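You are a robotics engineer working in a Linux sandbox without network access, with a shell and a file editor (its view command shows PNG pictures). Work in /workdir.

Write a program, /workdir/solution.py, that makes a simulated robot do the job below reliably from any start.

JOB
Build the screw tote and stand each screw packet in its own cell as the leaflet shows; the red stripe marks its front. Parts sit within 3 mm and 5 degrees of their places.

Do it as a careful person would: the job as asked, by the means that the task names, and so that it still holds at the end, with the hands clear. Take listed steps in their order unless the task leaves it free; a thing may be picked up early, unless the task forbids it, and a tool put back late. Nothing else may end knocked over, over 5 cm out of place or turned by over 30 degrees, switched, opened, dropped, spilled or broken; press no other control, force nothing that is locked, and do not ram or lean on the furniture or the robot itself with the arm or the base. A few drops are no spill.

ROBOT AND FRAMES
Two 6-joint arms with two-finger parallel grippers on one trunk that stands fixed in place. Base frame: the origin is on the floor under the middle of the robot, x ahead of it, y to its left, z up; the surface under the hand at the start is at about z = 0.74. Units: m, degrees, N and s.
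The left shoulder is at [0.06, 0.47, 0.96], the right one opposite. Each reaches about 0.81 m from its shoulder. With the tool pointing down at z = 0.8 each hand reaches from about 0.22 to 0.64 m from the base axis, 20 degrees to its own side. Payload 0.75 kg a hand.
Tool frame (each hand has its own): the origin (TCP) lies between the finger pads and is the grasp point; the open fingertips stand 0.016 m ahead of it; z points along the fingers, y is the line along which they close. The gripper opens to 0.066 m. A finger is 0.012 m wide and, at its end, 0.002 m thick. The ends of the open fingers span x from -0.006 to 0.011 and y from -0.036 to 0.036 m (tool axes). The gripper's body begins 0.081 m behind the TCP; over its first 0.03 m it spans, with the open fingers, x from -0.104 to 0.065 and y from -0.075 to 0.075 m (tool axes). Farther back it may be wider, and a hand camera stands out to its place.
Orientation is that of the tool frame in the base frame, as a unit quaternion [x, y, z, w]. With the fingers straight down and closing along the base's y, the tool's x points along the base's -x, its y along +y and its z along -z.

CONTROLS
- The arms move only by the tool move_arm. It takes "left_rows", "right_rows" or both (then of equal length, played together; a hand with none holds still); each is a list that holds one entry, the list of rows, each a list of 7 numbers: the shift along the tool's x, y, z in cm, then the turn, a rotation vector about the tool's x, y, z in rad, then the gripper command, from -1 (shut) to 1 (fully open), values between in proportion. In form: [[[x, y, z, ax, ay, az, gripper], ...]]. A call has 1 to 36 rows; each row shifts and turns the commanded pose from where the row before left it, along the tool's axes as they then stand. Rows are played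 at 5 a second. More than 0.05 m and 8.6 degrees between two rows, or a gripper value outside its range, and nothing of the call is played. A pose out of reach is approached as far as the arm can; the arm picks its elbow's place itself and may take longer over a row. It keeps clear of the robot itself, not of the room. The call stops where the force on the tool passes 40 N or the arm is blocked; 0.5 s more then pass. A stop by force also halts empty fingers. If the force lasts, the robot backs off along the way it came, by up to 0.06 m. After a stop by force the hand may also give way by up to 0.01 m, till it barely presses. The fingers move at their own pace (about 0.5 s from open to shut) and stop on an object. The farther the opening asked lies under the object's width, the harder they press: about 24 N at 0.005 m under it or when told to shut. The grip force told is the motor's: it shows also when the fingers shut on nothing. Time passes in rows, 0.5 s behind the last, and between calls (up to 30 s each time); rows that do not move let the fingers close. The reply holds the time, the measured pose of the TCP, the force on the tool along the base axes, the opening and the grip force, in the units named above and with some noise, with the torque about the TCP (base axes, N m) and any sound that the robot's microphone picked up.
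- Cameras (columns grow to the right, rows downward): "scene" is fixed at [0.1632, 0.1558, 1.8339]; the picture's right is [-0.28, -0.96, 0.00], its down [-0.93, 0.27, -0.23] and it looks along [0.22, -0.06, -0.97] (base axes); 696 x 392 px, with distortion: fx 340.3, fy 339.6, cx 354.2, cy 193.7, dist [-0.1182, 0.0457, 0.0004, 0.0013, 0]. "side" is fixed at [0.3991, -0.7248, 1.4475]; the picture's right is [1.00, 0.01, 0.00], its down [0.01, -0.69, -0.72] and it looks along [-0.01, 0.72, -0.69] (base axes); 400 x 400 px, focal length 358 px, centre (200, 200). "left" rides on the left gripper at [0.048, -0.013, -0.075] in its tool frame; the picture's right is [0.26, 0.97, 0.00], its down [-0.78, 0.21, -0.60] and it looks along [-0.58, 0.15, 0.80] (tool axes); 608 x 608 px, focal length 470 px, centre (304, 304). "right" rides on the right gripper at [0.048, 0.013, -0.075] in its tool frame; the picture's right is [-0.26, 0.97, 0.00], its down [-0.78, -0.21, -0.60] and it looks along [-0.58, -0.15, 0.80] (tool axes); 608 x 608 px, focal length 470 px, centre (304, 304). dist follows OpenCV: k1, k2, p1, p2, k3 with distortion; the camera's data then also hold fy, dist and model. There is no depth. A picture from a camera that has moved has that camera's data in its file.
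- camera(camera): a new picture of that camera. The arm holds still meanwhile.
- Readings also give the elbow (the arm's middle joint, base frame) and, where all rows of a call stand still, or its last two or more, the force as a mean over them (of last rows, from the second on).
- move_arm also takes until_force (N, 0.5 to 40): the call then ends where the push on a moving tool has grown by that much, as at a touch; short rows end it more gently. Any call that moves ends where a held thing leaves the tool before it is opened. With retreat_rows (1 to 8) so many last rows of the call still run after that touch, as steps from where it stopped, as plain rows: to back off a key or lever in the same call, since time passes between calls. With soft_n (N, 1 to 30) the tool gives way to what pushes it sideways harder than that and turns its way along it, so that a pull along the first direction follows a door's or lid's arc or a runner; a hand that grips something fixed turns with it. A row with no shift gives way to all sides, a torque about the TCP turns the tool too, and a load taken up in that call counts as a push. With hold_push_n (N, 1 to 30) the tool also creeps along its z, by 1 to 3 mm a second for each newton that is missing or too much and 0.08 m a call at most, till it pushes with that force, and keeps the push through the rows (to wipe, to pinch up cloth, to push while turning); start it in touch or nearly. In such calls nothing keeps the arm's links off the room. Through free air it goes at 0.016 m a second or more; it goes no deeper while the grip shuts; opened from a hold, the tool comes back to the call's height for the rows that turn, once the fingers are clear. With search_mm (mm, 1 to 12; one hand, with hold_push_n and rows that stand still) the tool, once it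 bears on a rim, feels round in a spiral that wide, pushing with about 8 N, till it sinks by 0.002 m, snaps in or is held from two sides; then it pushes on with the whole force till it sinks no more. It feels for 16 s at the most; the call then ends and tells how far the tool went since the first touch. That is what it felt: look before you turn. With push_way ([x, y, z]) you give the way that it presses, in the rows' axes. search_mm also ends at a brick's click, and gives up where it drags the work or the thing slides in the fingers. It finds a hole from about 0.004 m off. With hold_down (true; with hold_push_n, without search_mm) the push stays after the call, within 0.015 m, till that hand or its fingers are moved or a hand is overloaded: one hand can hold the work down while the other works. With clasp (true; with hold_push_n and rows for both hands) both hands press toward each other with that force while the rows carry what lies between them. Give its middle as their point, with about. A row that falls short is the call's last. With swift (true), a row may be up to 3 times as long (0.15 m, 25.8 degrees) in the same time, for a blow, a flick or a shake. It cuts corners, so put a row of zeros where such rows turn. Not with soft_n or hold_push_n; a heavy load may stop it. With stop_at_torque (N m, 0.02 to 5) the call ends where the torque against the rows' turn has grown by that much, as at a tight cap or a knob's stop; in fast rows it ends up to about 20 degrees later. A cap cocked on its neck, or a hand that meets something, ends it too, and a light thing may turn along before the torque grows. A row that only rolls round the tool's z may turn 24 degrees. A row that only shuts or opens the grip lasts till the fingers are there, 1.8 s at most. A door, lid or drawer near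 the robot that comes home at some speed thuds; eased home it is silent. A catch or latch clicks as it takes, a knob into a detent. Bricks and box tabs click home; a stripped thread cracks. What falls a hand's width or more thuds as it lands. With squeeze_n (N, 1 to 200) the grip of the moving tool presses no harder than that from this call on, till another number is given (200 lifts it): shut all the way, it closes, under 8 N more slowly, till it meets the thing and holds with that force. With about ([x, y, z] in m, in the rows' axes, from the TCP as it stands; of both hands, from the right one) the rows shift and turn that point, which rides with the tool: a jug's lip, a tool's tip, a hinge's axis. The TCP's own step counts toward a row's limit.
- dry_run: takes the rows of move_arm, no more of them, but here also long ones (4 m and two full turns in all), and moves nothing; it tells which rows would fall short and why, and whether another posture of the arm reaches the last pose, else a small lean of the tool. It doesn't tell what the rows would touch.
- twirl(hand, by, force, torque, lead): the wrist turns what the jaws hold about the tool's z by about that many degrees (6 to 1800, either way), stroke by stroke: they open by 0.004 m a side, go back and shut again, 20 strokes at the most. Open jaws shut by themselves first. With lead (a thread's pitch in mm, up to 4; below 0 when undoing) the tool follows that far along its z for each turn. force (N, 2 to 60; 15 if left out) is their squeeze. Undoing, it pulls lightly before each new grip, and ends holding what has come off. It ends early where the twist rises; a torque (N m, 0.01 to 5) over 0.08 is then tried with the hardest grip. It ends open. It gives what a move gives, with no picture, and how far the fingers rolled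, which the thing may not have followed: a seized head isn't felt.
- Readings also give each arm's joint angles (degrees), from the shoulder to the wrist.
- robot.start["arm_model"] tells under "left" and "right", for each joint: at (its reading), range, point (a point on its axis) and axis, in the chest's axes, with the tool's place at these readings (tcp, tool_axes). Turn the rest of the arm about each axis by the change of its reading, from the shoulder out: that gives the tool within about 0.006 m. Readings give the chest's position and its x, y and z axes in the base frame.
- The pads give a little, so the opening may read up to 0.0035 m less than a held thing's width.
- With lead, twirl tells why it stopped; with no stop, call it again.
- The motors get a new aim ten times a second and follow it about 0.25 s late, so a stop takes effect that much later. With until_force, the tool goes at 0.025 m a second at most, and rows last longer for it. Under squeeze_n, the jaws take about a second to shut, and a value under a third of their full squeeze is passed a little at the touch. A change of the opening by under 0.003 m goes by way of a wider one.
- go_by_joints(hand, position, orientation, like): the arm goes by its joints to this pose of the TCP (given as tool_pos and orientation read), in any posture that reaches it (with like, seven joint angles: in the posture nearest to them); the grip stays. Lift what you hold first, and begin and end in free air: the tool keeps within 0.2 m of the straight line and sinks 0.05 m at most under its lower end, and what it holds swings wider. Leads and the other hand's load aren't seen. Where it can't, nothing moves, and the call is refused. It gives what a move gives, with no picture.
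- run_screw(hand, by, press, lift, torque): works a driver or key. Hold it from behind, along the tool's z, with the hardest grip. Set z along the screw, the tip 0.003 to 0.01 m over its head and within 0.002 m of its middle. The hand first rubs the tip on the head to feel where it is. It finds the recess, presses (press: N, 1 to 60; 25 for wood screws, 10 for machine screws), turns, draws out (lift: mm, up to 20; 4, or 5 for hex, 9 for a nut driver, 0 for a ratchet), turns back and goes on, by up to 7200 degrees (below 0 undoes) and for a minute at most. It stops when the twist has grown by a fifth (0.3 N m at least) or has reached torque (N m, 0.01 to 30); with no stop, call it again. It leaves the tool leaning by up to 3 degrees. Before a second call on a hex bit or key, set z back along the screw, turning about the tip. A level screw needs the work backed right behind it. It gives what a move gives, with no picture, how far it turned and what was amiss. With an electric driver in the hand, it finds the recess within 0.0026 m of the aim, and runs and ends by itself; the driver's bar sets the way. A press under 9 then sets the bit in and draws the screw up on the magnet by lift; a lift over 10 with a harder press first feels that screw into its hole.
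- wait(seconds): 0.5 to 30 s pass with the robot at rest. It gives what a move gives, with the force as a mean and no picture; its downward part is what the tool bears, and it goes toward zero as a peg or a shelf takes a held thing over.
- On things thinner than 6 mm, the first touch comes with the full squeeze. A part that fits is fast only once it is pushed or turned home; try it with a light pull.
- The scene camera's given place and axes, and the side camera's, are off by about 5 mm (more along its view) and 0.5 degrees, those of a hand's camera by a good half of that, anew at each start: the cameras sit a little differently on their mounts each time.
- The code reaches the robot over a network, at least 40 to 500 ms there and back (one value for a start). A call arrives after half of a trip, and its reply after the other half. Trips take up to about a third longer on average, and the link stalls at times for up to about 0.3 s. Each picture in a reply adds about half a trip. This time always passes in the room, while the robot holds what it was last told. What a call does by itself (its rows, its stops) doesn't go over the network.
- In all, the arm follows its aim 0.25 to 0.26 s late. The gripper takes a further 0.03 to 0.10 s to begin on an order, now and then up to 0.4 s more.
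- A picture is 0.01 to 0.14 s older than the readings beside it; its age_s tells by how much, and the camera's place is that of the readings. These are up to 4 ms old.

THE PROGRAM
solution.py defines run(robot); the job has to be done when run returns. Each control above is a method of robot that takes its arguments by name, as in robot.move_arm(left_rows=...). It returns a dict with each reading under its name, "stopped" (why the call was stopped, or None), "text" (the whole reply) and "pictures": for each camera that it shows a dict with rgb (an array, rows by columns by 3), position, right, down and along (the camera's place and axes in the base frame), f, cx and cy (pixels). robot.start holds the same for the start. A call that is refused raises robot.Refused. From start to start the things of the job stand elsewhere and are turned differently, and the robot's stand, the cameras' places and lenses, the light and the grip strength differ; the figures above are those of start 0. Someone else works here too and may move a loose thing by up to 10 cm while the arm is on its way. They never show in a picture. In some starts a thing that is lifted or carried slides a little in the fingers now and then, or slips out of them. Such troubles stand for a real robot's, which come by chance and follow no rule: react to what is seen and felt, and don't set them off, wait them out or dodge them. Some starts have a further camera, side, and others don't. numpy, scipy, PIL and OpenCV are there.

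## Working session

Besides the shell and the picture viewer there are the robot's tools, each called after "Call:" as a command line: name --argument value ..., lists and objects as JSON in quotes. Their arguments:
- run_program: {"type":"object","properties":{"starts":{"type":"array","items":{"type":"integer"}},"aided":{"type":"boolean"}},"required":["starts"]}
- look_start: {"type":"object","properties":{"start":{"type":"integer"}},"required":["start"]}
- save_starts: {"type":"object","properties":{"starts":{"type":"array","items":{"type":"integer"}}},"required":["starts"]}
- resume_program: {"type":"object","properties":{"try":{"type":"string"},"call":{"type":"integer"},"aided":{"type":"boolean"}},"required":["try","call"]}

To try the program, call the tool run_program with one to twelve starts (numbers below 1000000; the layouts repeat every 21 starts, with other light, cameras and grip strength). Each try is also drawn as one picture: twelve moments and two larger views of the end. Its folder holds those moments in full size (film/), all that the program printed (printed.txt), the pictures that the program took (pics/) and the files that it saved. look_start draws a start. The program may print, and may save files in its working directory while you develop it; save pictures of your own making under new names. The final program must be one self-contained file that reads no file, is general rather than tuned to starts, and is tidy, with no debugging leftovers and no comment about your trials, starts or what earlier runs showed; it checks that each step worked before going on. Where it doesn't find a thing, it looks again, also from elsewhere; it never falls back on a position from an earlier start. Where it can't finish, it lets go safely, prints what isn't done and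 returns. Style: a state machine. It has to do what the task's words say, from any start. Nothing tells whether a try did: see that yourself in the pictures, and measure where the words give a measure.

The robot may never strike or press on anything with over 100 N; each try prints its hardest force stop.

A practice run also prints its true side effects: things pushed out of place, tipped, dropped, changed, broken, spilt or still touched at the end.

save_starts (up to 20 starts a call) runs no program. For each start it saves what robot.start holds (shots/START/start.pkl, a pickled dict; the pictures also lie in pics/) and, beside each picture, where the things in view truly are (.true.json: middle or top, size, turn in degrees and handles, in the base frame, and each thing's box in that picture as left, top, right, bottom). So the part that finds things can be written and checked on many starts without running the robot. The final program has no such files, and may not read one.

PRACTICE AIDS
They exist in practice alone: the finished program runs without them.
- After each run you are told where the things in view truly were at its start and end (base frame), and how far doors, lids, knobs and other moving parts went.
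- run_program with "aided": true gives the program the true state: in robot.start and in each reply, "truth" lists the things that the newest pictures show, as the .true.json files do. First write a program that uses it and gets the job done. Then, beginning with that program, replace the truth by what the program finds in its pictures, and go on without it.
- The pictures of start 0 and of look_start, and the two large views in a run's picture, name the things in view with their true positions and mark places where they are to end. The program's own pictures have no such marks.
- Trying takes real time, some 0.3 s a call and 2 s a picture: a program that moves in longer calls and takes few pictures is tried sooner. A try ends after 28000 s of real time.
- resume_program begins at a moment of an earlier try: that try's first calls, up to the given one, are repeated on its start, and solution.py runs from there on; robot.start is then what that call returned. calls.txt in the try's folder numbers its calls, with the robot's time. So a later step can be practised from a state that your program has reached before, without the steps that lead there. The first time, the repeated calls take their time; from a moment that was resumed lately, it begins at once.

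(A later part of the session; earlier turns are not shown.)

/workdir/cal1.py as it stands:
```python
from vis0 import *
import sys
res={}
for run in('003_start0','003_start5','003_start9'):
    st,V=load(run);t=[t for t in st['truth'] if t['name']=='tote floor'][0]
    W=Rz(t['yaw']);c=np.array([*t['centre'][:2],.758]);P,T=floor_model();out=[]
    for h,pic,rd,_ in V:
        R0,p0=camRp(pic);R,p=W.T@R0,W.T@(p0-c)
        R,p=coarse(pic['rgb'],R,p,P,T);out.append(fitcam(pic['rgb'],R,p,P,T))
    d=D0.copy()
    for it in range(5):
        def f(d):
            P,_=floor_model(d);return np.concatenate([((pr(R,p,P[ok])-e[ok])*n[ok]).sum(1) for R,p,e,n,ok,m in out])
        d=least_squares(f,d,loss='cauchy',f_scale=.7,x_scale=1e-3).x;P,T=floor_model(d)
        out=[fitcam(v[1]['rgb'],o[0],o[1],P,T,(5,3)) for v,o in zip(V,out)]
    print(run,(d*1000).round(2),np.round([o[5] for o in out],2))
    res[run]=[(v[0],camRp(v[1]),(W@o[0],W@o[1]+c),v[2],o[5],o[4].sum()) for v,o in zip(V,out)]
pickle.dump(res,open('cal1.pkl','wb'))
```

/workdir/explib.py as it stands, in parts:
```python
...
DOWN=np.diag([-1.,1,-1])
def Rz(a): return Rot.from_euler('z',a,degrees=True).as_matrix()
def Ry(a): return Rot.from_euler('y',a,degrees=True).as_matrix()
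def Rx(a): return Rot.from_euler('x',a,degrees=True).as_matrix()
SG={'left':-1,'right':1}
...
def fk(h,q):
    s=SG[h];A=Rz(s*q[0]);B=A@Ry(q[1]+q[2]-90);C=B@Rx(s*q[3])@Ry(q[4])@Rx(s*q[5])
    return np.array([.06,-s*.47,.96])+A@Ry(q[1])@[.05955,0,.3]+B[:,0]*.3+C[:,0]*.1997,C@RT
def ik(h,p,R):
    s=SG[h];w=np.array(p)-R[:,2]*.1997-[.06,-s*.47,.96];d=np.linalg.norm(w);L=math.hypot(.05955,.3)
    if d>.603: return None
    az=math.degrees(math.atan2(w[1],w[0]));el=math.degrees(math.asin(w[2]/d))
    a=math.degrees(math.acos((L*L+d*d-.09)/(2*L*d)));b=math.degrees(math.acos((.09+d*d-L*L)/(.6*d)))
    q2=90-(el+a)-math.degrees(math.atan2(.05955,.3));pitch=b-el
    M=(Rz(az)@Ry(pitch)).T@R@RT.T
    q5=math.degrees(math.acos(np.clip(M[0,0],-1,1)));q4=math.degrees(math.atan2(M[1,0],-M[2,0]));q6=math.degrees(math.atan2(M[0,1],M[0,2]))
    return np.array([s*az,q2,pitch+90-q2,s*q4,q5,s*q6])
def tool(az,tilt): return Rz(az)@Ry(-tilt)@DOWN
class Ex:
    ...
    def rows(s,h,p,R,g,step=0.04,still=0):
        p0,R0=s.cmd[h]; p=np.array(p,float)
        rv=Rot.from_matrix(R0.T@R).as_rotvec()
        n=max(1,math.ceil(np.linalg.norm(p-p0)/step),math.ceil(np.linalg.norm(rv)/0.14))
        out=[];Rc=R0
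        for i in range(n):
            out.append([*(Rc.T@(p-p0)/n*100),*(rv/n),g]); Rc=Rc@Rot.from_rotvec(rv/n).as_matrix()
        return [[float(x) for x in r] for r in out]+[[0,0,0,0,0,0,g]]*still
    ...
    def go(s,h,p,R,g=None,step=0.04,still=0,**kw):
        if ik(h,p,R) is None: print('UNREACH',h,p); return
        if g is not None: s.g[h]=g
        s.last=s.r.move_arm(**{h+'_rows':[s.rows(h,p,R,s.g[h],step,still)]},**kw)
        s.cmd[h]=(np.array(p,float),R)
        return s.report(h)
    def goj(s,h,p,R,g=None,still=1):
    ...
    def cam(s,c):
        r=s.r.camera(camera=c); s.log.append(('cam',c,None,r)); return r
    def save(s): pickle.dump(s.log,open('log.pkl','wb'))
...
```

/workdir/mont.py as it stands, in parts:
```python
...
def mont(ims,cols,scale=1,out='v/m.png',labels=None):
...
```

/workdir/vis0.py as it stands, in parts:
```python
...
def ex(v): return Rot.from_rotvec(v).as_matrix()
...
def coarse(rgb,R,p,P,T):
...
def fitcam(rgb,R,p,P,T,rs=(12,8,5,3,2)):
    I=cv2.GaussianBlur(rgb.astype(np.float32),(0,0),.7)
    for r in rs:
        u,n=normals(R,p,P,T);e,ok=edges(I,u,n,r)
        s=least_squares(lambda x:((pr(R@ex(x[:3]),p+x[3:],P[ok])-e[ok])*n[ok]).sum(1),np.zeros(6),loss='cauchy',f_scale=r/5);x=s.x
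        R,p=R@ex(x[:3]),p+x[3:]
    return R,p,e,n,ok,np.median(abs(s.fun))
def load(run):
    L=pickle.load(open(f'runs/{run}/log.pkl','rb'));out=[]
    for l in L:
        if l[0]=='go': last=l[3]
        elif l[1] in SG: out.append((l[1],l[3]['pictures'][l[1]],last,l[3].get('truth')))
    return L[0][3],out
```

```bash
cd /workdir; sed -i 's/^D0=.*/D0=np.array([.107,.062,.0073,.033,.0033,.0585,.040,.011])/' vis0.py; sed -i 's/for it in range(5)/for it in range(2)/; s/,np.round(\[o\[5\] for o in out\],2))/)/' cal1.py; python3 cal1.py; cat > cal2.py <<'E'
from vis0 import *
np.set_printoptions(linewidth=200,suppress=True,precision=2)
res=pickle.load(open('cal1.pkl','rb'))
for run in list(res)[:1]:
  for h,(R0,p0),(R,p),rd,m,n in res[run]:
    q=np.array(rd[h+'_joint angles'])[[0,1,3,4,5,6]];pt,Rt=fk(h,q)
    dR=R@R0.T;tcp=p+dR@(pt-p0);v=Rot.from_matrix(dR).as_rotvec(degrees=True);A=Rz(SG[h]*q[0])
    print(h[0],q.round(0),'rot tool',Rt.T@v,'arm',A.T@v,'tcp arm',(A.T@(tcp-pt)*1000).round(1))
E
python3 cal2.py
```

```text
003_start0 [106.98  61.99   7.26  32.99   3.23  58.44  40.35  11.09]
003_start5 [107.    62.     7.29  32.99   3.27  58.49  38.6   11.08]
003_start9 [106.97  61.97   7.26  32.99   3.2   58.43  39.56  11.13]
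l [  43.   35.   58.  -21.   65. -132.] rot tool [ 0.25 -2.46  3.46] arm [-0.23  3.1  -2.9 ] tcp arm [-4.5  6.4 -5. ]
l [  48.   38.   67.  -28.   55. -121.] rot tool [ 0.87 -2.3   3.13] arm [-0.03  3.3  -2.23] tcp arm [-5.9  8.7 -5. ]
l [  50.   38.   57.  -33.   70. -110.] rot tool [ 1.18 -2.54  3.61] arm [-0.81  3.88 -2.27] tcp arm [-5.3  8.3 -5.6]
l [  50.   38.   68.  -37.   58. -106.] rot tool [ 1.39 -2.13  3.21] arm [-0.18  3.7  -1.74] tcp arm [-6.4  9.9 -5.3]
l [ 51.  42.  63. -37.  64. -99.] rot tool [ 1.65 -2.13  3.43] arm [-0.66  3.92 -1.79] tcp arm [-5.9  9.4 -4.8]
l [ 49.  42.  49. -34.  85. -97.] rot tool [ 1.65 -2.26  4.08] arm [-1.69  3.95 -2.46] tcp arm [-4.3  7.2 -5. ]
l [ 53.  55.  38. -34.  88. -86.] rot tool [ 2.09 -1.91  4.22] arm [-2.05  4.04 -2.31] tcp arm [-4.9  7.4 -3.8]
l [ 51.  53.  38. -33.  94. -85.] rot tool [ 2.07 -1.85  4.39] arm [-2.4   3.89 -2.48] tcp arm [-4.1  6.7 -3.7]
l [ 34.  46.  48.  -7.  90. -72.] rot tool [ 2.34 -1.47  4.12] arm [-2.41  2.26 -3.7 ] tcp arm [-0.3  4.  -0.2]
l [ 32.  46.  48.  -2.  89. -71.] rot tool [ 2.33 -1.4   4.1 ] arm [-2.3   1.85 -3.93] tcp arm [0.3 4.  0.6]
l [ 39.  36.  60.  -4.  90. -43.] rot tool [ 2.71 -0.07  4.12] arm [-2.46  2.07 -3.73] tcp arm [-0.1  5.6  0.4]
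l [ 40.  42.  53.  -5.  91. -40.] rot tool [2.69 0.14 4.15] arm [-2.41  2.19 -3.72] tcp arm [-0.4  5.8  0.8]
l [28. 58. 33. 41. 83. 96.] rot tool [-2.08  1.58  3.88] arm [-1.4 -1.2 -4.3] tcp arm [-0.9  8.6  3.3]
l [ 32.  60.  27.  37.  86. 101.] rot tool [-2.25  1.35  4.02] arm [-1.2  -0.89 -4.56] tcp arm [-2.7  9.3  2.7]
l [ 28.  26.  84.  40.  37. 122.] rot tool [-2.21  0.02  2.53] arm [ 0.13 -0.19 -3.35] tcp arm [ 0.4  6.3 -0.8]
l [ 32.  25.  87.  39.  34. 125.] rot tool [-2.2  -0.27  2.45] arm [ 0.2   0.1  -3.29] tcp arm [-0.2  6.5 -1.4]
r [  50.   47.   41.  -17.   56. -152.] rot tool [-1.02 -0.84  0.14] arm [-0.33  1.05 -0.75] tcp arm [-4.5 -4.8 -1. ]
r [  52.   44.   67.  -22.   28. -150.] rot tool [-1.01 -1.02  0.26] arm [-0.28  1.13 -0.89] tcp arm [-3.5 -7.5 -1.6]
r [  56.   46.   50.  -32.   54. -127.] rot tool [-1.41 -0.6   0.22] arm [-0.29  1.05 -1.1 ] tcp arm [-4.8 -5.3 -0.7]
r [  57.   58.   35.  -32.   61. -123.] rot tool [-1.39 -0.54  0.29] arm [-0.2   1.02 -1.1 ] tcp arm [-5.8 -5.  -0.5]
r [ 47.  44.  52.   2.  82. -29.] rot tool [-0.4   1.07  0.4 ] arm [-0.15  1.14 -0.36] tcp arm [-3.3  0.7  1.9]
r [ 43.  30.  80.   7.  58. -28.] rot tool [-0.29  1.06  0.41] arm [-0.1   1.12 -0.31] tcp arm [-3.2  1.3  1.3]
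r [54. 46. 47.  0. 87.  2.] rot tool [0.18 1.24 0.38] arm [-0.12  1.25 -0.37] tcp arm [-1.4  1.   1.9]
r [54. 54. 33. -0. 91.  8.] rot tool [0.32 1.27 0.41] arm [-0.12  1.3  -0.42] tcp arm [-1.4  0.9  1.5]
r [57. 32. 74. -2. 64. 11.] rot tool [0.49 1.19 0.37] arm [-0.21  1.24 -0.45] tcp arm [-1.1  1.1  0.5]
r [62. 38. 66. -9. 66. 39.] rot tool [1.13 0.98 0.42] arm [-0.23  1.38 -0.67] tcp arm [0.3 0.4 0.7]
r [62. 49. 37. -4. 90. 39.] rot tool [1.04 0.99 0.38] arm [-0.14  1.4  -0.48] tcp arm [0.6 0.3 1. ]
r [ 42.  46.  58.  28.  38. 140.] rot tool [ 0.48 -0.86  0.17] arm [0.07 0.97 0.22] tcp arm [-0.8 -5.1 -0.8]
r [ 46.  50.  48.  13.  41. 161.] rot tool [ 0.01 -1.14  0.14] arm [-0.14  1.13 -0.1 ] tcp arm [-1.9 -6.  -1.2]
r [ 45.  37.  65.  14.  34. 162.] rot tool [ 0.04 -1.09  0.2 ] arm [-0.02  1.1  -0.11] tcp arm [-1.4 -5.4 -1.8]
r [ 46.  40.  65.  13.  29. 163.] rot tool [ 0.   -1.17  0.18] arm [-0.04  1.18 -0.12] tcp arm [-1.6 -5.7 -1.4]
r [ 46.  43.  61.  11.  34. 164.] rot tool [ 0.02 -1.16  0.22] arm [-0.03  1.17 -0.14] tcp arm [-1.4 -5.9 -1.4]
```

```bash
cd /workdir; cat > cal3.py <<'E'
from vis0 import *
np.set_printoptions(linewidth=220,suppress=True,precision=2)
res=pickle.load(open('cal1.pkl','rb'))
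def grav(h,q):
    def U(q):
        s=SG[h];A=Ry(q[1]);B=Ry(q[1]+q[2]-90);C=B@Rx(s*q[3])@Ry(q[4]);D=C@Rx(s*q[5])
        e=A@[.05955,0,.3];w=e+B[:,0]*.3
        return 9.81*(.79*(A@[.02,0,.226])+.32*(e+B[:,0]*.105)+.41*(e+B[:,0]*.25)+.115*(w+C[:,0]*.047)+.42*(w+D@[.094,0,.034])+.17*(w+D@[.15,0,.0]))[2]
    return -np.array([(U(q+np.eye(6)[i]*.01)-U(q))/np.radians(.01) for i in range(6)])
for run in res:
 L=pickle.load(open(f'runs/{run}/log.pkl','rb'));cm=[L[i-1][2] for i,l in enumerate(L) if l[0]=='cam' and l[1] in SG]
 for hh in SG:
  D=[];Ms=[];qp=None
  for (h,(R0,p0),(R,p),rd,m,n),c in zip(res[run],cm):
    if h!=hh: continue
    q=np.array(rd[h+'_joint angles'])[[0,1,3,4,5,6]];pt,Rt=fk(h,q);Ms.append(np.r_[Rt.T@(p0-rd[h+'_tool_pos']),Rot.from_matrix(Rt.T@R0).as_rotvec()]);D.append([q,R0,p0,R,p,np.sign(q-qp) if qp is not None else np.sign(q-ik(h,[.25,-.5*SG[h],1],DOWN))]);qp=q
  M=np.mean(Ms,0)
  if run=='003_start0':print('mount',(M*1000).round(2),(np.std(Ms,0)*1000).round(2))
  for d in D:
    Rt=d[1]@ex(M[3:]).T;d[0]=ik(hh,d[2]-Rt@M[:3],Rt);d.append(grav(hh,d[0]))
  for name,pri in(('off',[3]*6+[3]*3+[.4]*3+[1e-3]*6+[1e-3]*6+[.4]*3+[1e-3]*3),('+grav',[3]*6+[3]*3+[.4]*3+[3]*6+[1e-3]*6+[.4]*3+[1e-3]*3),('+lash',[3]*6+[3]*3+[.4]*3+[3]*6+[.5]*6+[.4]*3+[1e-3]*3),('+len',[3]*6+[3]*3+[.4]*3+[3]*6+[.5]*6+[3]*3+[3]*3)):
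    pri=np.array(pri)
    def f(x):
        o=[]
        for q,_,_,R,p,sg,g in D:
            pt,Rt=fk(hh,q+x[:6]+x[12:18]*g+x[18:24]*sg);B=ex(np.r_[x[27:29],0]*.005);pc=B@(pt+Rt@(M[:3]+x[6:9]/1000)-[.5,0,.75])+[.5,0,.75]+x[24:27]/1000;Rc=B@Rt@ex(M[3:])@ex(np.radians(x[9:12]))
            dR=Rc@R.T;c=p+R[:,2]*.25
            o+=[(pc+dR@(c-p)-c)*1000/.2,Rot.from_matrix(dR).as_rotvec(degrees=True)/.06]
        return np.r_[np.concatenate(o),x/pri]
    s=least_squares(f,np.zeros(30));r=s.fun[:-30].reshape(-1,6)
    print(run,hh[0],name,'rms mm',r[:,:3].std(0)*.2,'deg',r[:,3:].std(0)*.06)
    if name in('+lash',):print('    off',s.x[:6],'cam',s.x[6:12],'grav',s.x[12:18],'lash',s.x[18:24])
E
time python3 cal3.py
```

```text
mount [  48.14  -12.48  -74.39 -545.31 -419.18 1262.68] [0.47 0.48 0.3  1.08 1.4  0.8 ]
003_start0 l off rms mm [0.27 0.31 0.21] deg [0.11 0.18 0.05]
003_start0 l +grav rms mm [0.25 0.3  0.18] deg [0.14 0.15 0.05]
003_start0 l +lash rms mm [0.26 0.28 0.17] deg [0.14 0.15 0.05]
    off [-1.06  0.59 -0.27  1.91  2.02 -4.97] cam [-1.65  0.79 -0.71 -0.23  0.35  0.37] grav [ 0.   -0.02 -0.01 -0.6  -0.29 -4.14] lash [ 0.   -0.01  0.01  0.01  0.01  0.02]
003_start0 l +len rms mm [0.18 0.2  0.16] deg [0.06 0.08 0.03]
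mount [  48.45   12.86  -75.02 -449.45 -583.22 1759.97] [0.2  0.24 0.17 1.4  1.43 0.65]
003_start0 r off rms mm [0.18 0.27 0.35] deg [0.06 0.06 0.03]
003_start0 r +grav rms mm [0.19 0.25 0.34] deg [0.06 0.06 0.03]
003_start0 r +lash rms mm [0.2  0.24 0.33] deg [0.05 0.06 0.04]
    off [-0.4   0.79  0.47 -0.1   1.3   0.04] cam [ 0.29  3.29 -3.82  0.02  0.01 -0.05] grav [ 0.   -0.02 -0.32 -0.11 -0.    0.29] lash [-0.01 -0.   -0.03  0.01 -0.01  0.01]
003_start0 r +len rms mm [0.14 0.12 0.14] deg [0.04 0.06 0.03]
003_start5 l off rms mm [0.17 0.17 0.15] deg [0.08 0.12 0.04]
003_start5 l +grav rms mm [0.15 0.18 0.14] deg [0.1  0.11 0.04]
003_start5 l +lash rms mm [0.15 0.17 0.14] deg [0.09 0.11 0.04]
    off [-0.09 -0.28  0.41  0.09 -0.59 -2.22] cam [-2.55  0.25  4.91  0.02 -0.12 -0.03] grav [ 0.    0.01 -0.03  0.14  0.   -1.48] lash [ 0.01 -0.   -0.01  0.02 -0.01  0.01]
003_start5 l +len rms mm [0.14 0.11 0.13] deg [0.05 0.07 0.02]Traceback (most recent call last):
  File "/workdir/cal3.py", line 20, in <module>
    Rt=d[1]@ex(M[3:]).T;d[0]=ik(hh,d[2]-Rt@M[:3],Rt);d.append(grav(hh,d[0]))
                                                              ~~~~^^^^^^^^^
  File "/workdir/cal3.py", line 9, in grav
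    return -np.array([(U(q+np.eye(6)[i]*.01)-U(q))/np.radians(.01) for i in range(6)])
                         ~^~~~~~~~~~~~~~~~~
TypeError: unsupported operand type(s) for +: 'NoneType' and 'float'

real	0m5.415s
user	0m5.541s
sys	0m0.068s
```

```bash
cd /workdir; sed -i 's/def ik(h,p,R):/def ik(h,p,R,lim=.603):/; s/    if d>.603: return None/    if d>lim: return None\n    d=min(d,.6058)/' explib.py; sed -i "s/d\[2\]-Rt@M\[:3\],Rt)/d[2]-Rt@M[:3],Rt,1)/; s/if name in('+lash',):print(\(.*\))$/if name in('+len',):print(\1,'base',s.x[24:29])/" cal3.py; python3 cal3.py | grep -v '+grav\|+lash'
```

```text
mount [  48.14  -12.48  -74.39 -545.31 -419.18 1262.68] [0.47 0.48 0.3  1.08 1.4  0.8 ]
003_start0 l off rms mm [0.27 0.31 0.21] deg [0.11 0.18 0.05]
003_start0 l +len rms mm [0.18 0.2  0.16] deg [0.06 0.08 0.03]
    off [-0.17  0.1  -0.14  1.94  1.93 -4.21] cam [-2.66  1.15  1.   -0.14  0.02  0.1 ] grav [ 0.   -0.    0.06 -0.2  -0.25 -1.99] lash [ 0.01 -0.01  0.01  0.03  0.01  0.01] base [11.21  6.86  2.34  0.1  -0.36]
mount [  48.45   12.86  -75.02 -449.45 -583.22 1759.97] [0.2  0.24 0.17 1.4  1.43 0.65]
003_start0 r off rms mm [0.18 0.27 0.35] deg [0.06 0.06 0.03]
003_start0 r +len rms mm [0.14 0.12 0.14] deg [0.04 0.06 0.03]
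    off [-0.5   0.4  -0.14  0.2   1.34 -0.1 ] cam [ 0.3   3.2  -3.84  0.01 -0.02 -0.08] grav [ 0.   -0.   -0.08 -0.11  0.02  0.08] lash [ 0.   -0.01 -0.    0.01  0.01  0.03] base [ 0.37  2.62 -0.4  -0.5  -0.95]
003_start5 l off rms mm [0.17 0.17 0.15] deg [0.08 0.12 0.04]
003_start5 l +len rms mm [0.14 0.11 0.13] deg [0.05 0.07 0.02]
    off [-0.6  -0.16  0.22  0.1  -0.58 -2.65] cam [-2.41  0.18  4.91 -0.02  0.07  0.12] grav [ 0.    0.   -0.01  0.03  0.09 -0.98] lash [ 0.    0.   -0.01  0.01  0.    0.01] base [-6.35 -4.68 -0.05  0.18  0.28]
003_start5 r off rms mm [0.31 0.3  0.54] deg [0.06 0.09 0.04]
003_start5 r +len rms mm [0.14 0.17 0.15] deg [0.06 0.09 0.03]
    off [ 1.92  0.6  -0.16 -4.3  -0.21  2.35] cam [-2.23 -0.26  1.24  0.03 -0.    0.04] grav [ 0.   -0.02 -0.15 -0.32 -0.22 -0.33] lash [-0.01  0.   -0.    0.01 -0.   -0.  ] base [ 0.46 -2.62 -3.39 -1.78 -0.56]
003_start9 l off rms mm [0.17 0.24 0.35] deg [0.06 0.12 0.05]
003_start9 l +len rms mm [0.12 0.1  0.17] deg [0.03 0.1  0.02]
    off [ 0.59  0.17 -0.71 -0.78  0.8   2.26] cam [ 3.77 -1.36 -3.48 -0.15  0.03 -0.02] grav [ 0.   -0.02  0.1   0.12 -0.16  0.03] lash [ 0.    0.   -0.01 -0.01 -0.03  0.02] base [ 2.07  2.55 -0.01 -0.57  0.83]
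003_start9 r off rms mm [0.26 0.21 0.31] deg [0.07 0.11 0.03]
003_start9 r +len rms mm [0.19 0.13 0.18] deg [0.03 0.06 0.02]
    off [-0.95  0.13 -0.17  1.65 -1.38 -0.03] cam [-1.46 -0.47  0.23  0.03 -0.04 -0.03] grav [ 0.    0.   -0.05  0.06 -0.12 -0.07] lash [ 0.01  0.   -0.    0.   -0.01  0.01] base [-9.25  2.1   0.01 -0.16 -0.16]
```

```bash
cd /workdir
cat explib.py > solution.py; cat >> solution.py <<'E'
import builtins
def print(*a): builtins.print(*a,file=open('out.txt','a'))
def run(robot):
    e=Ex(robot);data=[];rng=np.random.default_rng(0)
    for p,az,t in(([.45,.12,.9],0,20),([.33,.3,.92],60,0),([.56,.15,.9],-30,25)):
        q0={}
        for h in SG:
            s=-SG[h];e.goj(h,[p[0],p[1]*s,p[2]],tool(az*s,t));q0[h]=ik(h,*e.cmd[h])
        seq=[np.ones(6)*x for x in np.r_[np.arange(0,2.5,.4),np.arange(2.4,-2.5,-.2),np.arange(-2.4,2.5,.2),[2.4]*4]]+[np.ones(6)*-1.5]*4
        for i in range(25): seq.append(np.clip(seq[-1]+rng.normal(size=6)*[.6,1.8,1.2,.8,.8,.8],-2.5,2.5))
        for d in seq:
            kw={}
            for h in SG:
                P=fk(h,q0[h]+d*[1,1,-1,1,1,1]);kw[h+'_rows']=[e.rows(h,*P,1.)];e.cmd[h]=P
            e.last=robot.move_arm(**kw);data.append((dict(e.cmd),e.last))
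    pickle.dump(data,open('fr.pkl','wb'))
E
```

```text
(no output)
```

Call:
run_program --starts '[9]'

```text
start 9: the program ran to its end; ended at 289 s after 276 calls; force stops 0; side effects: none; picture: runs/004_start9/film.png
truly, at the start (base frame, m): tote floor middle [0.549, 0.023, 0.749], turned -88.0 degrees; grooved corner post middle [0.498, 0.232, 0.778], turned 147.0 degrees; grooved corner post middle [0.354, 0.144, 0.778], turned 145.0 degrees; grooved corner post middle [0.675, -0.165, 0.778], turned -136.0 degrees; grooved corner post middle [0.394, 0.225, 0.778], turned -11.0 degrees; long side board middle [0.369, 0.356, 0.77], turned -90.0 degrees; short end board middle [0.449, 0.356, 0.77], turned -90.0 degrees; notched divider middle [0.529, 0.356, 0.774], turned -90.0 degrees; cap rail middle [0.307, 0.128, 0.748], turned 93.0 degrees; long side board middle [0.409, 0.356, 0.77], turned -90.0 degrees; short end board middle [0.489, 0.356, 0.77], turned -90.0 degrees; notched divider middle [0.569, 0.356, 0.774], turned -90.0 degrees; cap rail middle [0.375, -0.188, 0.748], turned 2.0 degrees; handle board middle [0.609, 0.356, 0.806], turned -90.0 degrees; red screw packet middle [0.485, -0.274, 0.773], turned 81.0 degrees; yellow screw packet middle [0.568, -0.194, 0.773], turned 125.0 degrees
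truly, at the end (base frame, m): tote floor middle [0.549, 0.023, 0.749], turned -88.0 degrees; grooved corner post middle [0.498, 0.232, 0.778], turned 147.0 degrees; grooved corner post middle [0.354, 0.144, 0.778], turned 145.0 degrees; grooved corner post middle [0.675, -0.165, 0.778], turned -136.0 degrees; grooved corner post middle [0.394, 0.225, 0.778], turned -11.0 degrees; long side board middle [0.369, 0.356, 0.77], turned -90.0 degrees; short end board middle [0.449, 0.356, 0.77], turned -90.0 degrees; notched divider middle [0.529, 0.356, 0.774], turned -90.0 degrees; cap rail middle [0.307, 0.128, 0.748], turned 93.0 degrees; long side board middle [0.409, 0.356, 0.77], turned -90.0 degrees; short end board middle [0.489, 0.356, 0.77], turned -90.0 degrees; notched divider middle [0.569, 0.356, 0.774], turned -90.0 degrees; cap rail middle [0.375, -0.188, 0.748], turned 2.0 degrees; handle board middle [0.609, 0.356, 0.806], turned -90.0 degrees; red screw packet middle [0.485, -0.274, 0.773], turned 81.0 degrees; yellow screw packet middle [0.568, -0.194, 0.773], turned 125.0 degrees
```

```bash
cd /workdir; python3 -c "import matplotlib" ; cat > plot.py <<'E'
import numpy as np,cv2
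def plot(series,title='',w=600,h=220):
    im=np.full((h,w,3),255,np.uint8);lo=min(np.min(s) for s in series);hi=max(np.max(s) for s in series);hi+=1e-9
    Y=lambda v:int(h-10-(v-lo)/(hi-lo)*(h-25))
    st=10**np.floor(np.log10((hi-lo)/2));st*=1 if (hi-lo)/st<8 else 2 if (hi-lo)/st<14 else 5
    for g in np.arange(np.ceil(lo/st)*st,hi,st): cv2.line(im,(30,Y(g)),(w,Y(g)),(215,215,215));cv2.putText(im,'%.3g'%round(g,6),(0,Y(g)+4),0,.35,(0,0,0))
    for s,c in zip(series,[(255,0,0),(0,0,255),(0,150,0),(200,0,200),(0,150,200),(0,0,0)]):
        P=np.array([[35+i*(w-40)/max(1,len(s)-1),Y(v)] for i,v in enumerate(s)],np.int32);cv2.polylines(im,[P],False,c,1,cv2.LINE_AA)
    cv2.putText(im,title,(40,12),0,.45,(0,0,0));return im
E
cat > fr1.py <<'E'
from vis0 import *;from plot import plot;from mont import mont
import glob
D=pickle.load(open(sorted(glob.glob('runs/*/fr.pkl'))[-1],'rb'));n=len(D)//3
def qm(h,r):
    q=np.array(r[h+'_joint angles'])[[0,1,3,4,5,6]];p=np.array(r[h+'_tool_pos']);R=Rot.from_quat(r[h+'_orientation']).as_matrix()
    def f(x):
        a,B=fk(h,x);el=np.array([.06,-SG[h]*.47,.96])+Rz(SG[h]*x[0])@Ry(x[1])@[.05955,0,.3]
        return np.r_[(x-q)/.04,(a-p)/1e-4,Rot.from_matrix(B@R.T).as_rotvec(degrees=True)/.05,(el-r[h+'_elbow'])/1e-4]
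    s=least_squares(f,q);RES.append(s.fun);return s.x
RES=[]
ims=[];out={}
for h in SG:
  out[h]=np.array([ik(h,*c[h],1) for c,r in D]),np.array([qm(h,r) for c,r in D])
print(np.std(RES,0).round(1))
C,M=out['left']
for j in range(6):
  for k in range(3):
    c,m=C[k*n:k*n+n,j],M[k*n:k*n+n,j];ims.append(plot([c-c[0],m-c[0],m-c],f'j{j} at {c[0]:.0f}'))
mont(ims,3);pickle.dump(out,open('fr1.pkl','wb'))
E
python3 fr1.py
```

```text
[0.8 1.  0.9 0.7 0.7 0.5 0.8 0.7 0.9 0.9 0.8 0.8 2.4 2.6 2.8]Traceback (most recent call last):
  File "<string>", line 1, in <module>
    import matplotlib
ModuleNotFoundError: No module named 'matplotlib'
```

View /workdir/v/m.png

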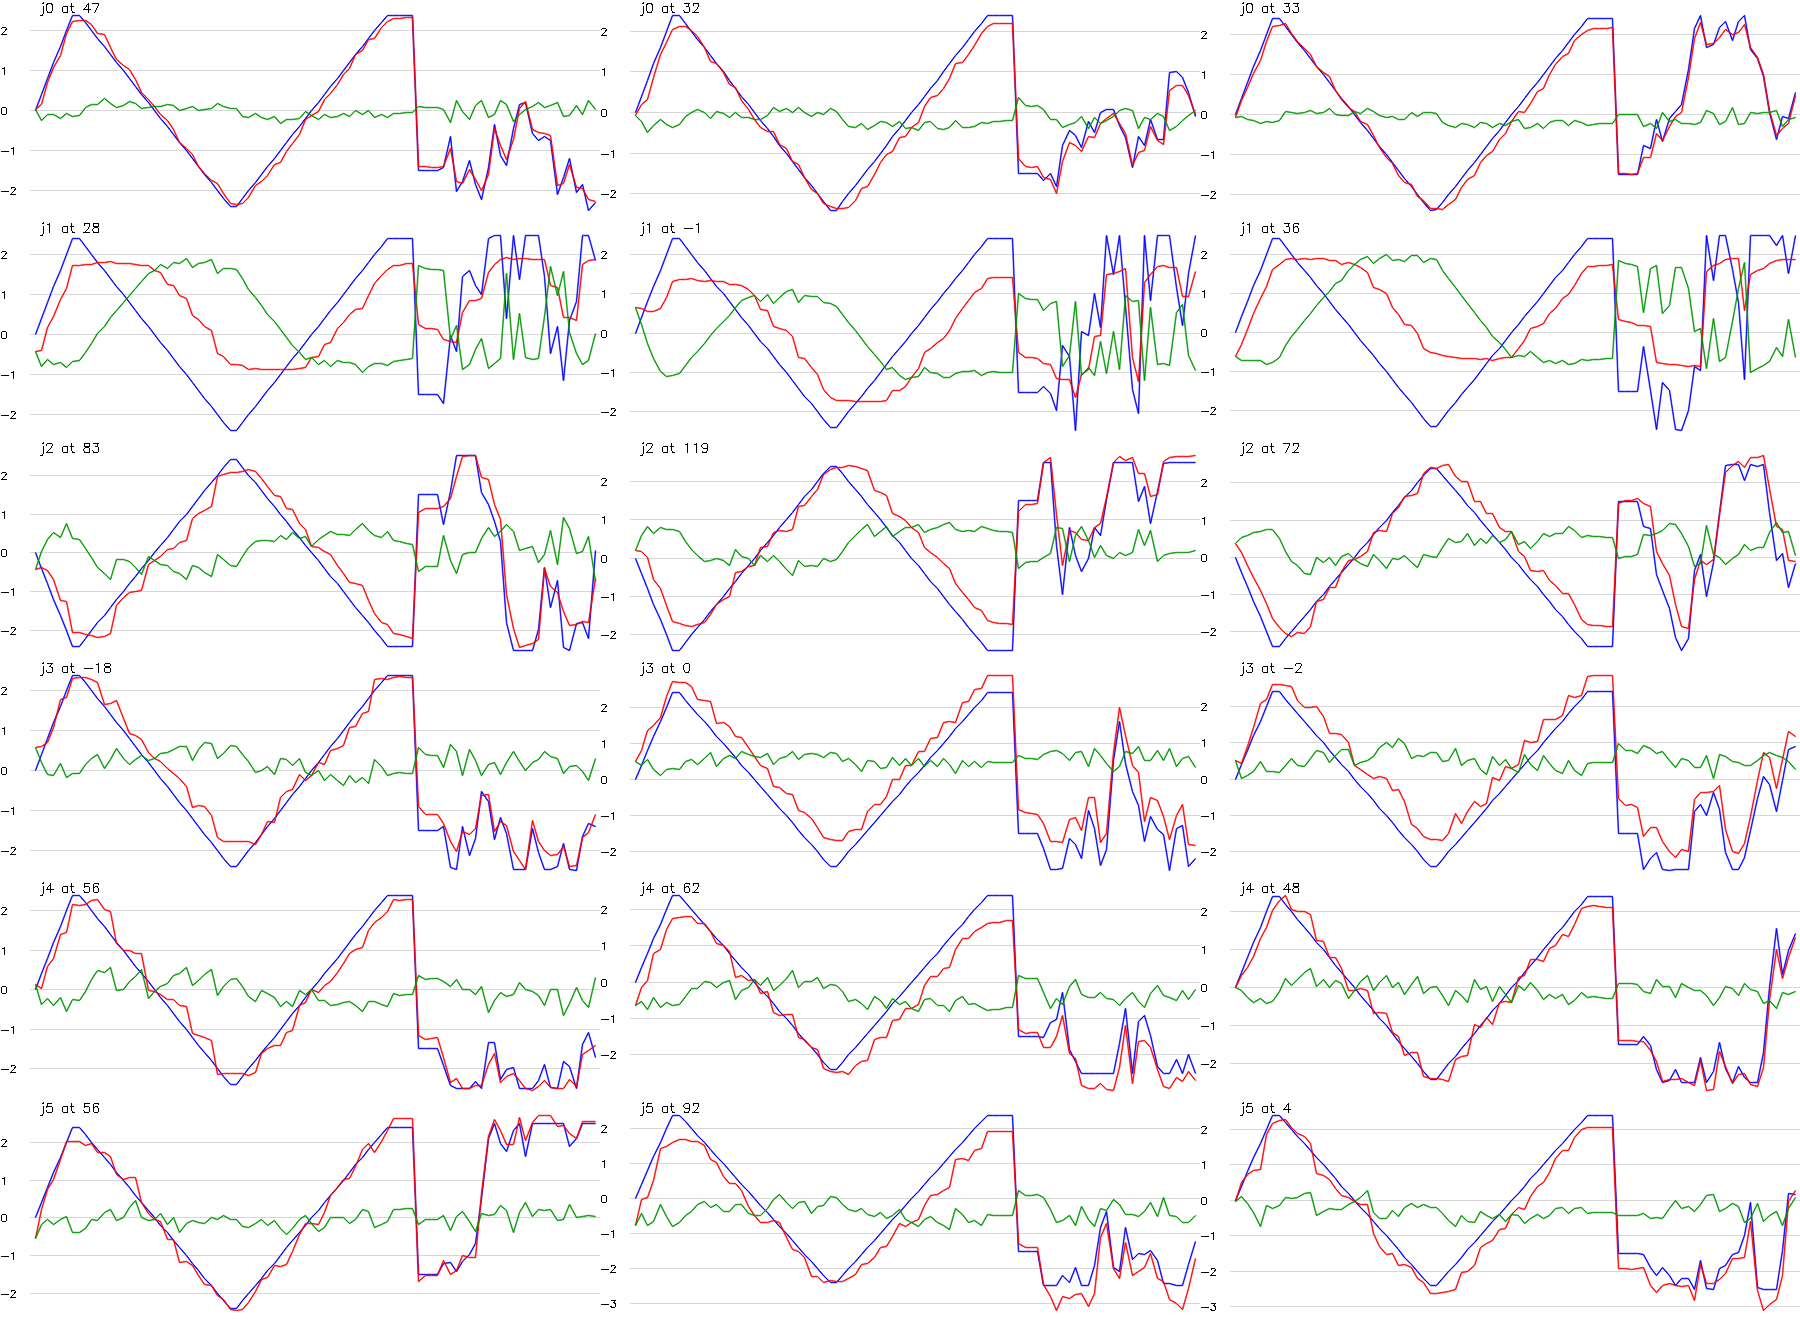

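```bash
cd /workdir; cat > fr2.py <<'E'
from vis0 import *
import glob
np.set_printoptions(linewidth=220,suppress=True,precision=2)
D=pickle.load(open(sorted(glob.glob('runs/*/fr.pkl'))[-1],'rb'));n=len(D)//3
out=pickle.load(open('fr1.pkl','rb'))
def jac(h,q):
    p,R=fk(h,q);return np.array([np.r_[(a-p)*1000,Rot.from_matrix(B@R.T).as_rotvec(degrees=True)]/.001 for a,B in(fk(h,q+d*.001) for d in np.eye(6))]).T
for h in SG:
  C,M=out[h];A=[];B=[]
  for k in range(3):
    E=(M-C)[k*n:k*n+n];a,b=E[21:32],E[46:57];r=np.vstack([a-a.mean(0),b-b.mean(0)]);J=jac(h,C[k*n])
    print(h,'dn',a.mean(0),'up',b.mean(0),'sd',r.std(0),'cart',(r@J.T).std(0));A.append(r)
    W=np.array([np.r_[np.array(d[1][h+'_wrist_force']),np.array(d[1][h+'_ft_torque'])] for d in D[k*n:k*n+n]])
    T=np.array([(jac(h,q)*np.array([1e-3*57.3]*3+[1]*3)[:,None]).T@w for q,w in zip(M[k*n:],W)])
    print('   kp',np.array([np.polyfit(np.radians(E[:,j]),T[:,j],1)[0] for j in range(6)]),'corr',np.array([np.corrcoef(E[:,j],T[:,j])[0,1] for j in range(6)]),'T dn',T[21:32].mean(0),'up',T[46:57].mean(0),'sd',T[46:57].std(0))
  A=np.vstack(A);print(np.corrcoef(A.T));print('lag1',[np.corrcoef(A[1:,j],A[:-1,j])[0,1].round(2) for j in range(6)])
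E
python3 fr2.py
```

```text
left dn [ 0.07  1.74 -0.4   0.51  0.26 -0.1 ] up [-0.11 -0.75  0.52 -0.15 -0.36 -0.06] sd [0.06 0.1  0.14 0.16 0.15 0.13] cart [0.36 0.3  0.33 0.11 0.13 0.13]
   kp [  94.1     9.55  194.59   -3.49 -140.51   -0.21] corr [ 0.53  0.26  0.85 -0.15 -0.67 -0.03] T dn [ 0.66  0.27 -1.99  0.03 -1.46  0.03] up [-0.4   0.35  2.    0.07  1.26 -0.02] sd [0.24 0.22 0.25 0.08 0.11 0.02]
left dn [ 0.02  0.91 -0.15  0.65  0.   -0.14] up [-0.31 -1.02  0.77  0.42 -0.6  -0.61] sd [0.07 0.1  0.11 0.11 0.14 0.16] cart [0.31 0.39 0.24 0.09 0.14 0.13]
   kp [  20.22    3.98  204.48   25.64 -113.72    3.83] corr [ 0.36  0.15  0.92  0.57 -0.7   0.55] T dn [ 0.05  0.13 -1.73  0.07 -1.06  0.03] up [-0.    0.35  1.83 -0.08  0.9  -0.02] sd [0.15 0.2  0.25 0.09 0.1  0.03]
left dn [-0.01  1.89 -0.09  0.78  0.09 -0.25] up [-0.24 -0.71  0.56  0.37 -0.19 -0.38] sd [0.08 0.09 0.14 0.19 0.16 0.18] cart [0.37 0.36 0.3  0.13 0.11 0.1 ]
   kp [  53.52   14.26  193.      6.19 -104.96    2.03] corr [ 0.44  0.35  0.75  0.29 -0.38  0.26] T dn [ 0.25  0.4  -1.82  0.08 -1.4   0.03] up [-0.07  0.29  1.75 -0.04  1.18 -0.01] sd [0.25 0.35 0.64 0.07 0.34 0.02]
[[ 1.   -0.23  0.24 -0.7  -0.18  0.64]
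 [-0.23  1.   -0.92  0.19  0.85 -0.19]
 [ 0.24 -0.92  1.   -0.26 -0.92  0.2 ]
 [-0.7   0.19 -0.26  1.    0.22 -0.54]
 [-0.18  0.85 -0.92  0.22  1.   -0.12]
 [ 0.64 -0.19  0.2  -0.54 -0.12  1.  ]]
lag1 [np.float64(0.1), np.float64(0.07), np.float64(0.18), np.float64(0.04), np.float64(-0.06), np.float64(0.16)]
right dn [ 0.22  1.75 -0.51  0.14  0.39  0.17] up [-0.14 -0.63  0.54 -0.24 -0.22 -0.09] sd [0.06 0.07 0.09 0.13 0.13 0.11] cart [0.32 0.31 0.37 0.11 0.11 0.11]
   kp [ 114.68    6.47  196.57    1.82 -152.77    4.79] corr [ 0.72  0.15  0.91  0.05 -0.69  0.44] T dn [ 0.64  0.3  -1.88  0.03 -1.41  0.02] up [-0.47  0.5   2.08  0.06  1.29 -0.01] sd [0.26 0.39 0.48 0.1  0.19 0.03]
right dn [ 0.15  0.75 -0.2   0.32  0.11  0.07] up [-0.21 -0.84  0.63 -0.06 -0.37 -0.27] sd [0.08 0.11 0.11 0.16 0.15 0.16] cart [0.36 0.37 0.28 0.15 0.12 0.14]
   kp [  39.08    1.88  222.68   24.1  -115.32    4.44] corr [ 0.6   0.05  0.92  0.66 -0.56  0.46] T dn [ 0.13 -0.01 -1.79  0.11 -1.04  0.03] up [-0.17  0.41  1.89 -0.18  0.89 -0.03] sd [0.15 0.08 0.17 0.08 0.09 0.02]
right dn [ 0.06  1.83 -0.31  0.41  0.35 -0.18] up [-0.19 -0.61  0.65  0.02 -0.25 -0.16] sd [0.05 0.08 0.11 0.19 0.12 0.19] cart [0.25 0.3  0.48 0.11 0.12 0.11]
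   kp [  50.04    5.69  198.94    2.76 -143.68    1.57] corr [ 0.41  0.13  0.84  0.11 -0.58  0.22] T dn [ 0.37  0.39 -1.82  0.07 -1.41  0.  ] up [-0.02  0.43  2.02 -0.03  1.34 -0.02] sd [0.28 0.37 0.42 0.07 0.2  0.02]
[[ 1.    0.12 -0.04 -0.69  0.1   0.51]
 [ 0.12  1.   -0.86 -0.03  0.64  0.1 ]
 [-0.04 -0.86  1.   -0.07 -0.83  0.03]
 [-0.69 -0.03 -0.07  1.    0.08 -0.62]
 [ 0.1   0.64 -0.83  0.08  1.   -0.05]
 [ 0.51  0.1   0.03 -0.62 -0.05  1.  ]]
lag1 [np.float64(0.13), np.float64(-0.11), np.float64(-0.22), np.float64(0.13), np.float64(-0.04), np.float64(0.34)]
```

```bash
cd /workdir; cat > fr3.py <<'E'
from vis0 import *
import glob
np.set_printoptions(linewidth=220,suppress=True,precision=2)
D=pickle.load(open(sorted(glob.glob('runs/*/fr.pkl'))[-1],'rb'));n=len(D)//3
out=pickle.load(open('fr1.pkl','rb'))
for h in SG:
  C,M=out[h]
  el=np.array([r[h+'_elbow'] for c,r in D])-[.06,-SG[h]*.47,.96]
  print('len sd',np.linalg.norm(el,axis=1).std()*1000,np.linalg.norm(el,axis=1).mean())
  q2=np.degrees(np.arctan2(np.hypot(el[:,0],el[:,1]),el[:,2])-np.arctan2(.05955,.3));q1=SG[h]*np.degrees(np.arctan2(el[:,1],el[:,0]))
  Q=np.array([r[h+'_joint angles'] for c,r in D])[:,[0,1,3,4,5,6]]
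  for k in(0,2):
    s=slice(k*n+46,k*n+66);print('el q1',(q1-C[:,0])[s]);print('jt q1',(Q-C)[s,0]);print('el q2',(q2-C[:,1])[s]);print('jt q2',(Q-C)[s,1])
E
python3 fr3.py | head -9
```

```text
len sd 0.31783757357194803 0.3058534002766003
el q1 [-0.08 -0.28 -0.08 -0.12 -0.08  0.06 -0.14  0.1  -0.15 -0.15 -0.2  -0.2  -0.2  -0.1  -0.1   0.12  0.14  0.14  0.14  0.12]
jt q1 [-0.11 -0.21 -0.11 -0.11 -0.11 -0.01 -0.11 -0.01 -0.21 -0.11 -0.11 -0.01 -0.01 -0.01 -0.01  0.09  0.09  0.09  0.09  0.01]
el q2 [-0.59 -0.79 -0.59 -0.64 -0.72 -0.79 -0.99 -0.83 -0.71 -0.67 -0.78 -0.64 -0.64 -0.56 -0.56  1.73  1.64  1.64  1.64  1.55]
jt q2 [-0.67 -0.77 -0.67 -0.77 -0.67 -0.77 -0.87 -0.77 -0.77 -0.77 -0.77 -0.67 -0.67 -0.67 -0.67  1.73  1.63  1.63  1.63  1.66]
el q1 [-0.4  -0.2  -0.15 -0.35 -0.09 -0.11 -0.15 -0.35 -0.17 -0.28 -0.28 -0.28 -0.28 -0.28 -0.28 -0.1  -0.08 -0.08  0.11 -0.26]
jt q1 [-0.35 -0.35 -0.25 -0.35 -0.25 -0.15 -0.15 -0.25 -0.15 -0.15 -0.25 -0.25 -0.25 -0.25 -0.25  0.05  0.05 -0.05 -0.05 -0.28]
el q2 [-0.62 -0.46 -0.64 -0.84 -0.75 -0.73 -0.72 -0.92 -0.82 -0.72 -0.69 -0.69 -0.69 -0.69 -0.69  1.9   1.76  1.76  1.63  0.49]
jt q2 [-0.61 -0.51 -0.61 -0.71 -0.71 -0.81 -0.71 -0.81 -0.81 -0.61 -0.71 -0.71 -0.71 -0.71 -0.61  1.79  1.79  1.69  1.69  0.54]
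```

```bash
cd /workdir
python3 - <<'E'
import json,glob,numpy as np
for s in range(20):
    th={}
    for f in glob.glob(f'shots/{s}/pics/*.true.json'):
        for t in json.load(open(f))['things']: th[(t['name'],tuple(t['centre']))]=t
    o=''
    for k in sorted(th):
        t=th[k];c=t['centre'];n={'cap':'R','gro':'P','red':'K','yel':'K'}.get(t['name'][:3])
        if n:
            dl,dr=np.hypot(c[0]-.06,c[1]-.47),np.hypot(c[0]-.06,c[1]+.47)
            o+=f" {n}({c[0]*100:.0f},{c[1]*100:.0f}){'L' if dl<dr else 'R'}{min(dl,dr)*100:.0f}{'*' if c[2]>.78 else ''}{'T' if t['tilt'] else ''}"
    print(s,o)
E
cat explib.py > solution.py; cat >> solution.py <<'E'
import builtins
def print(*a): builtins.print(*a,file=open('out.txt','a'))
def run(robot):
    e=Ex(robot)
    e.goj('right',[0.25,-0.5,1.0],DOWN)
    R=tool(0,0)
    # rack: push on its near end
    e.goj('left',[.30,.356,.85],R,-1);e.go('left',[.30,.356,.764],R);e.cam('left')
    for x in(.33,.345,.355,.365): e.go('left',[x,.356,.764],R,step=.005)
    e.cam('left')
    e.go('left',[.30,.356,.764],R);e.go('left',[.30,.356,.9],R)
    e.goj('left',[0.25,0.5,1.0],DOWN)
    e.cam('scene')
    R=tool(30,15)
    e.goj('right',[.35,-.05,.86],R,-1);e.go('right',[.35,-.05,.762],R);e.cam('right')
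    for x in(.37,.385,.395,.405,.415): e.go('right',[x,-.05,.762],R,step=.005)
    e.cam('right')
    e.go('right',[.35,-.05,.77],R);e.go('right',[.35,-.05,.9],R)
    R=tool(30,25)
    e.goj('right',[.50,-.13,.9],R,-1);e.go('right',[.50,-.13,.762],R);e.cam('right')
    for y in np.arange(-.11,-.01,.015): e.go('right',[.50,y,.762],R,step=.005)
    e.cam('right')
    e.go('right',[.49,-.04,.765],R);e.go('right',[.48,-.05,.9],R)
    e.goj('right',[0.25,-0.5,1.0],DOWN)
    e.cam('scene');e.save()
E
```

```text
0  R(26,21)L33 R(28,-2)R51 P(30,35)L27 P(37,-13)R46 P(45,-19)R48 P(51,-14)R56 K(60,-12)R64 K(41,-38)R36
1  R(26,17)L36 R(30,-8)R46 P(35,12)L45* P(40,-17)R45 P(43,30)L40 P(57,-15)R60 K(63,-13)R66 K(49,-13)R55
2  R(31,12)L43 R(49,-25)R48 P(32,1)L53 P(33,-11)R45 P(41,9)L52 P(48,12)L55 K(54,-49)R48 K(38,-34)R35
3  R(36,19)L42 R(40,-4)R55 P(37,33)L34 P(45,26)L45 P(54,28)L52 P(71,28)L68 K(41,-19)R45 K(50,-17)R54
4  R(28,-0)R51 R(30,21)L35 P(35,13)L44* P(39,-28)R38 P(51,-10)R58 P(62,4)L71 K(59,-15)R62 K(69,-30)R65
5  R(28,-9)R44 R(28,18)L37 P(37,-30)R36 P(40,-17)R45 P(52,-16)R55 P(60,1)L71 K(41,-23)R43 K(32,-40)R27
6  R(27,17)L37 R(27,-5)R47 P(38,-37)R33 P(49,46)L43 P(51,22)L52 P(53,-24)R52 K(36,-22)R39 K(36,-31)R34
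7  R(28,-10)R44 R(28,15)L39 P(28,-21)R33 P(34,12)L45 P(61,-25)R60 P(70,-25)R68 K(53,-36)R48 K(35,-48)R29
8  R(31,10)L44 R(34,-8)R48 P(34,-26)R35 P(39,14)L47 P(46,-27)R45 P(52,18)L54 K(56,-30)R53 K(41,-35)R37
9  R(31,13)L42 R(38,-19)R42 P(35,14)L44 P(39,22)L41 P(50,23)L50 P(68,-16)R69 K(48,-27)R47 K(57,-19)R58
10  R(32,18)L39 R(33,-3)R52 P(34,-24)R36 P(38,-5)R53 P(39,26)L39 P(40,3)L56* K(44,-25)R44 K(62,-26)R59
11  R(26,33)L24 R(35,4)L52 P(28,22)L33 P(35,20)L39* P(46,6)L58 P(60,13)L64 K(46,-4)R58 K(56,-1)R68
12  R(22,-14)R36 R(24,22)L30 P(32,-16)R41 P(37,19)L42 P(48,-27)R46 P(56,-6)R65 K(31,-45)R25 K(41,-40)R36
13  R(31,39)L27 R(47,-36)R42 P(35,9)L48 P(38,19)L43 P(58,-20)R59 P(67,-10)R71 K(33,-12)R44 K(59,-30)R56
14  R(23,8)L42 R(23,-9)R41 P(27,10)L42 P(35,12)L45* P(55,17)L58 P(59,-18)R60 K(30,-38)R25 K(48,-48)R42
15  R(32,14)L42 R(54,-24)R53 P(34,2)L53 P(36,-10)R48 P(49,-15)R53 P(52,28)L50 K(45,-23)R46 K(68,-38)R63
16  R(24,5)L46 R(28,-4)R48 P(29,14)L40 P(29,20)L36 P(34,-3)R53* P(38,-21)R41 K(31,-37)R27 K(48,-41)R42
17  R(31,15)L41 R(32,-10)R45 P(32,26)L34 P(35,-20)R39 P(39,-15)R46 P(54,-17)R57 K(54,-26)R53 K(47,-25)R46
18  R(32,17)L40 R(46,19)L49 P(32,34)L28 P(32,-19)R38 P(45,3)L59 P(47,-8)R57 K(37,-31)R35 K(38,-21)R42
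19  R(34,8)L48 R(52,-21)R53 P(38,21)L42 P(41,0)L58* P(64,-12)R68 P(67,2)L76 K(49,-35)R45 K(64,-22)R63
```

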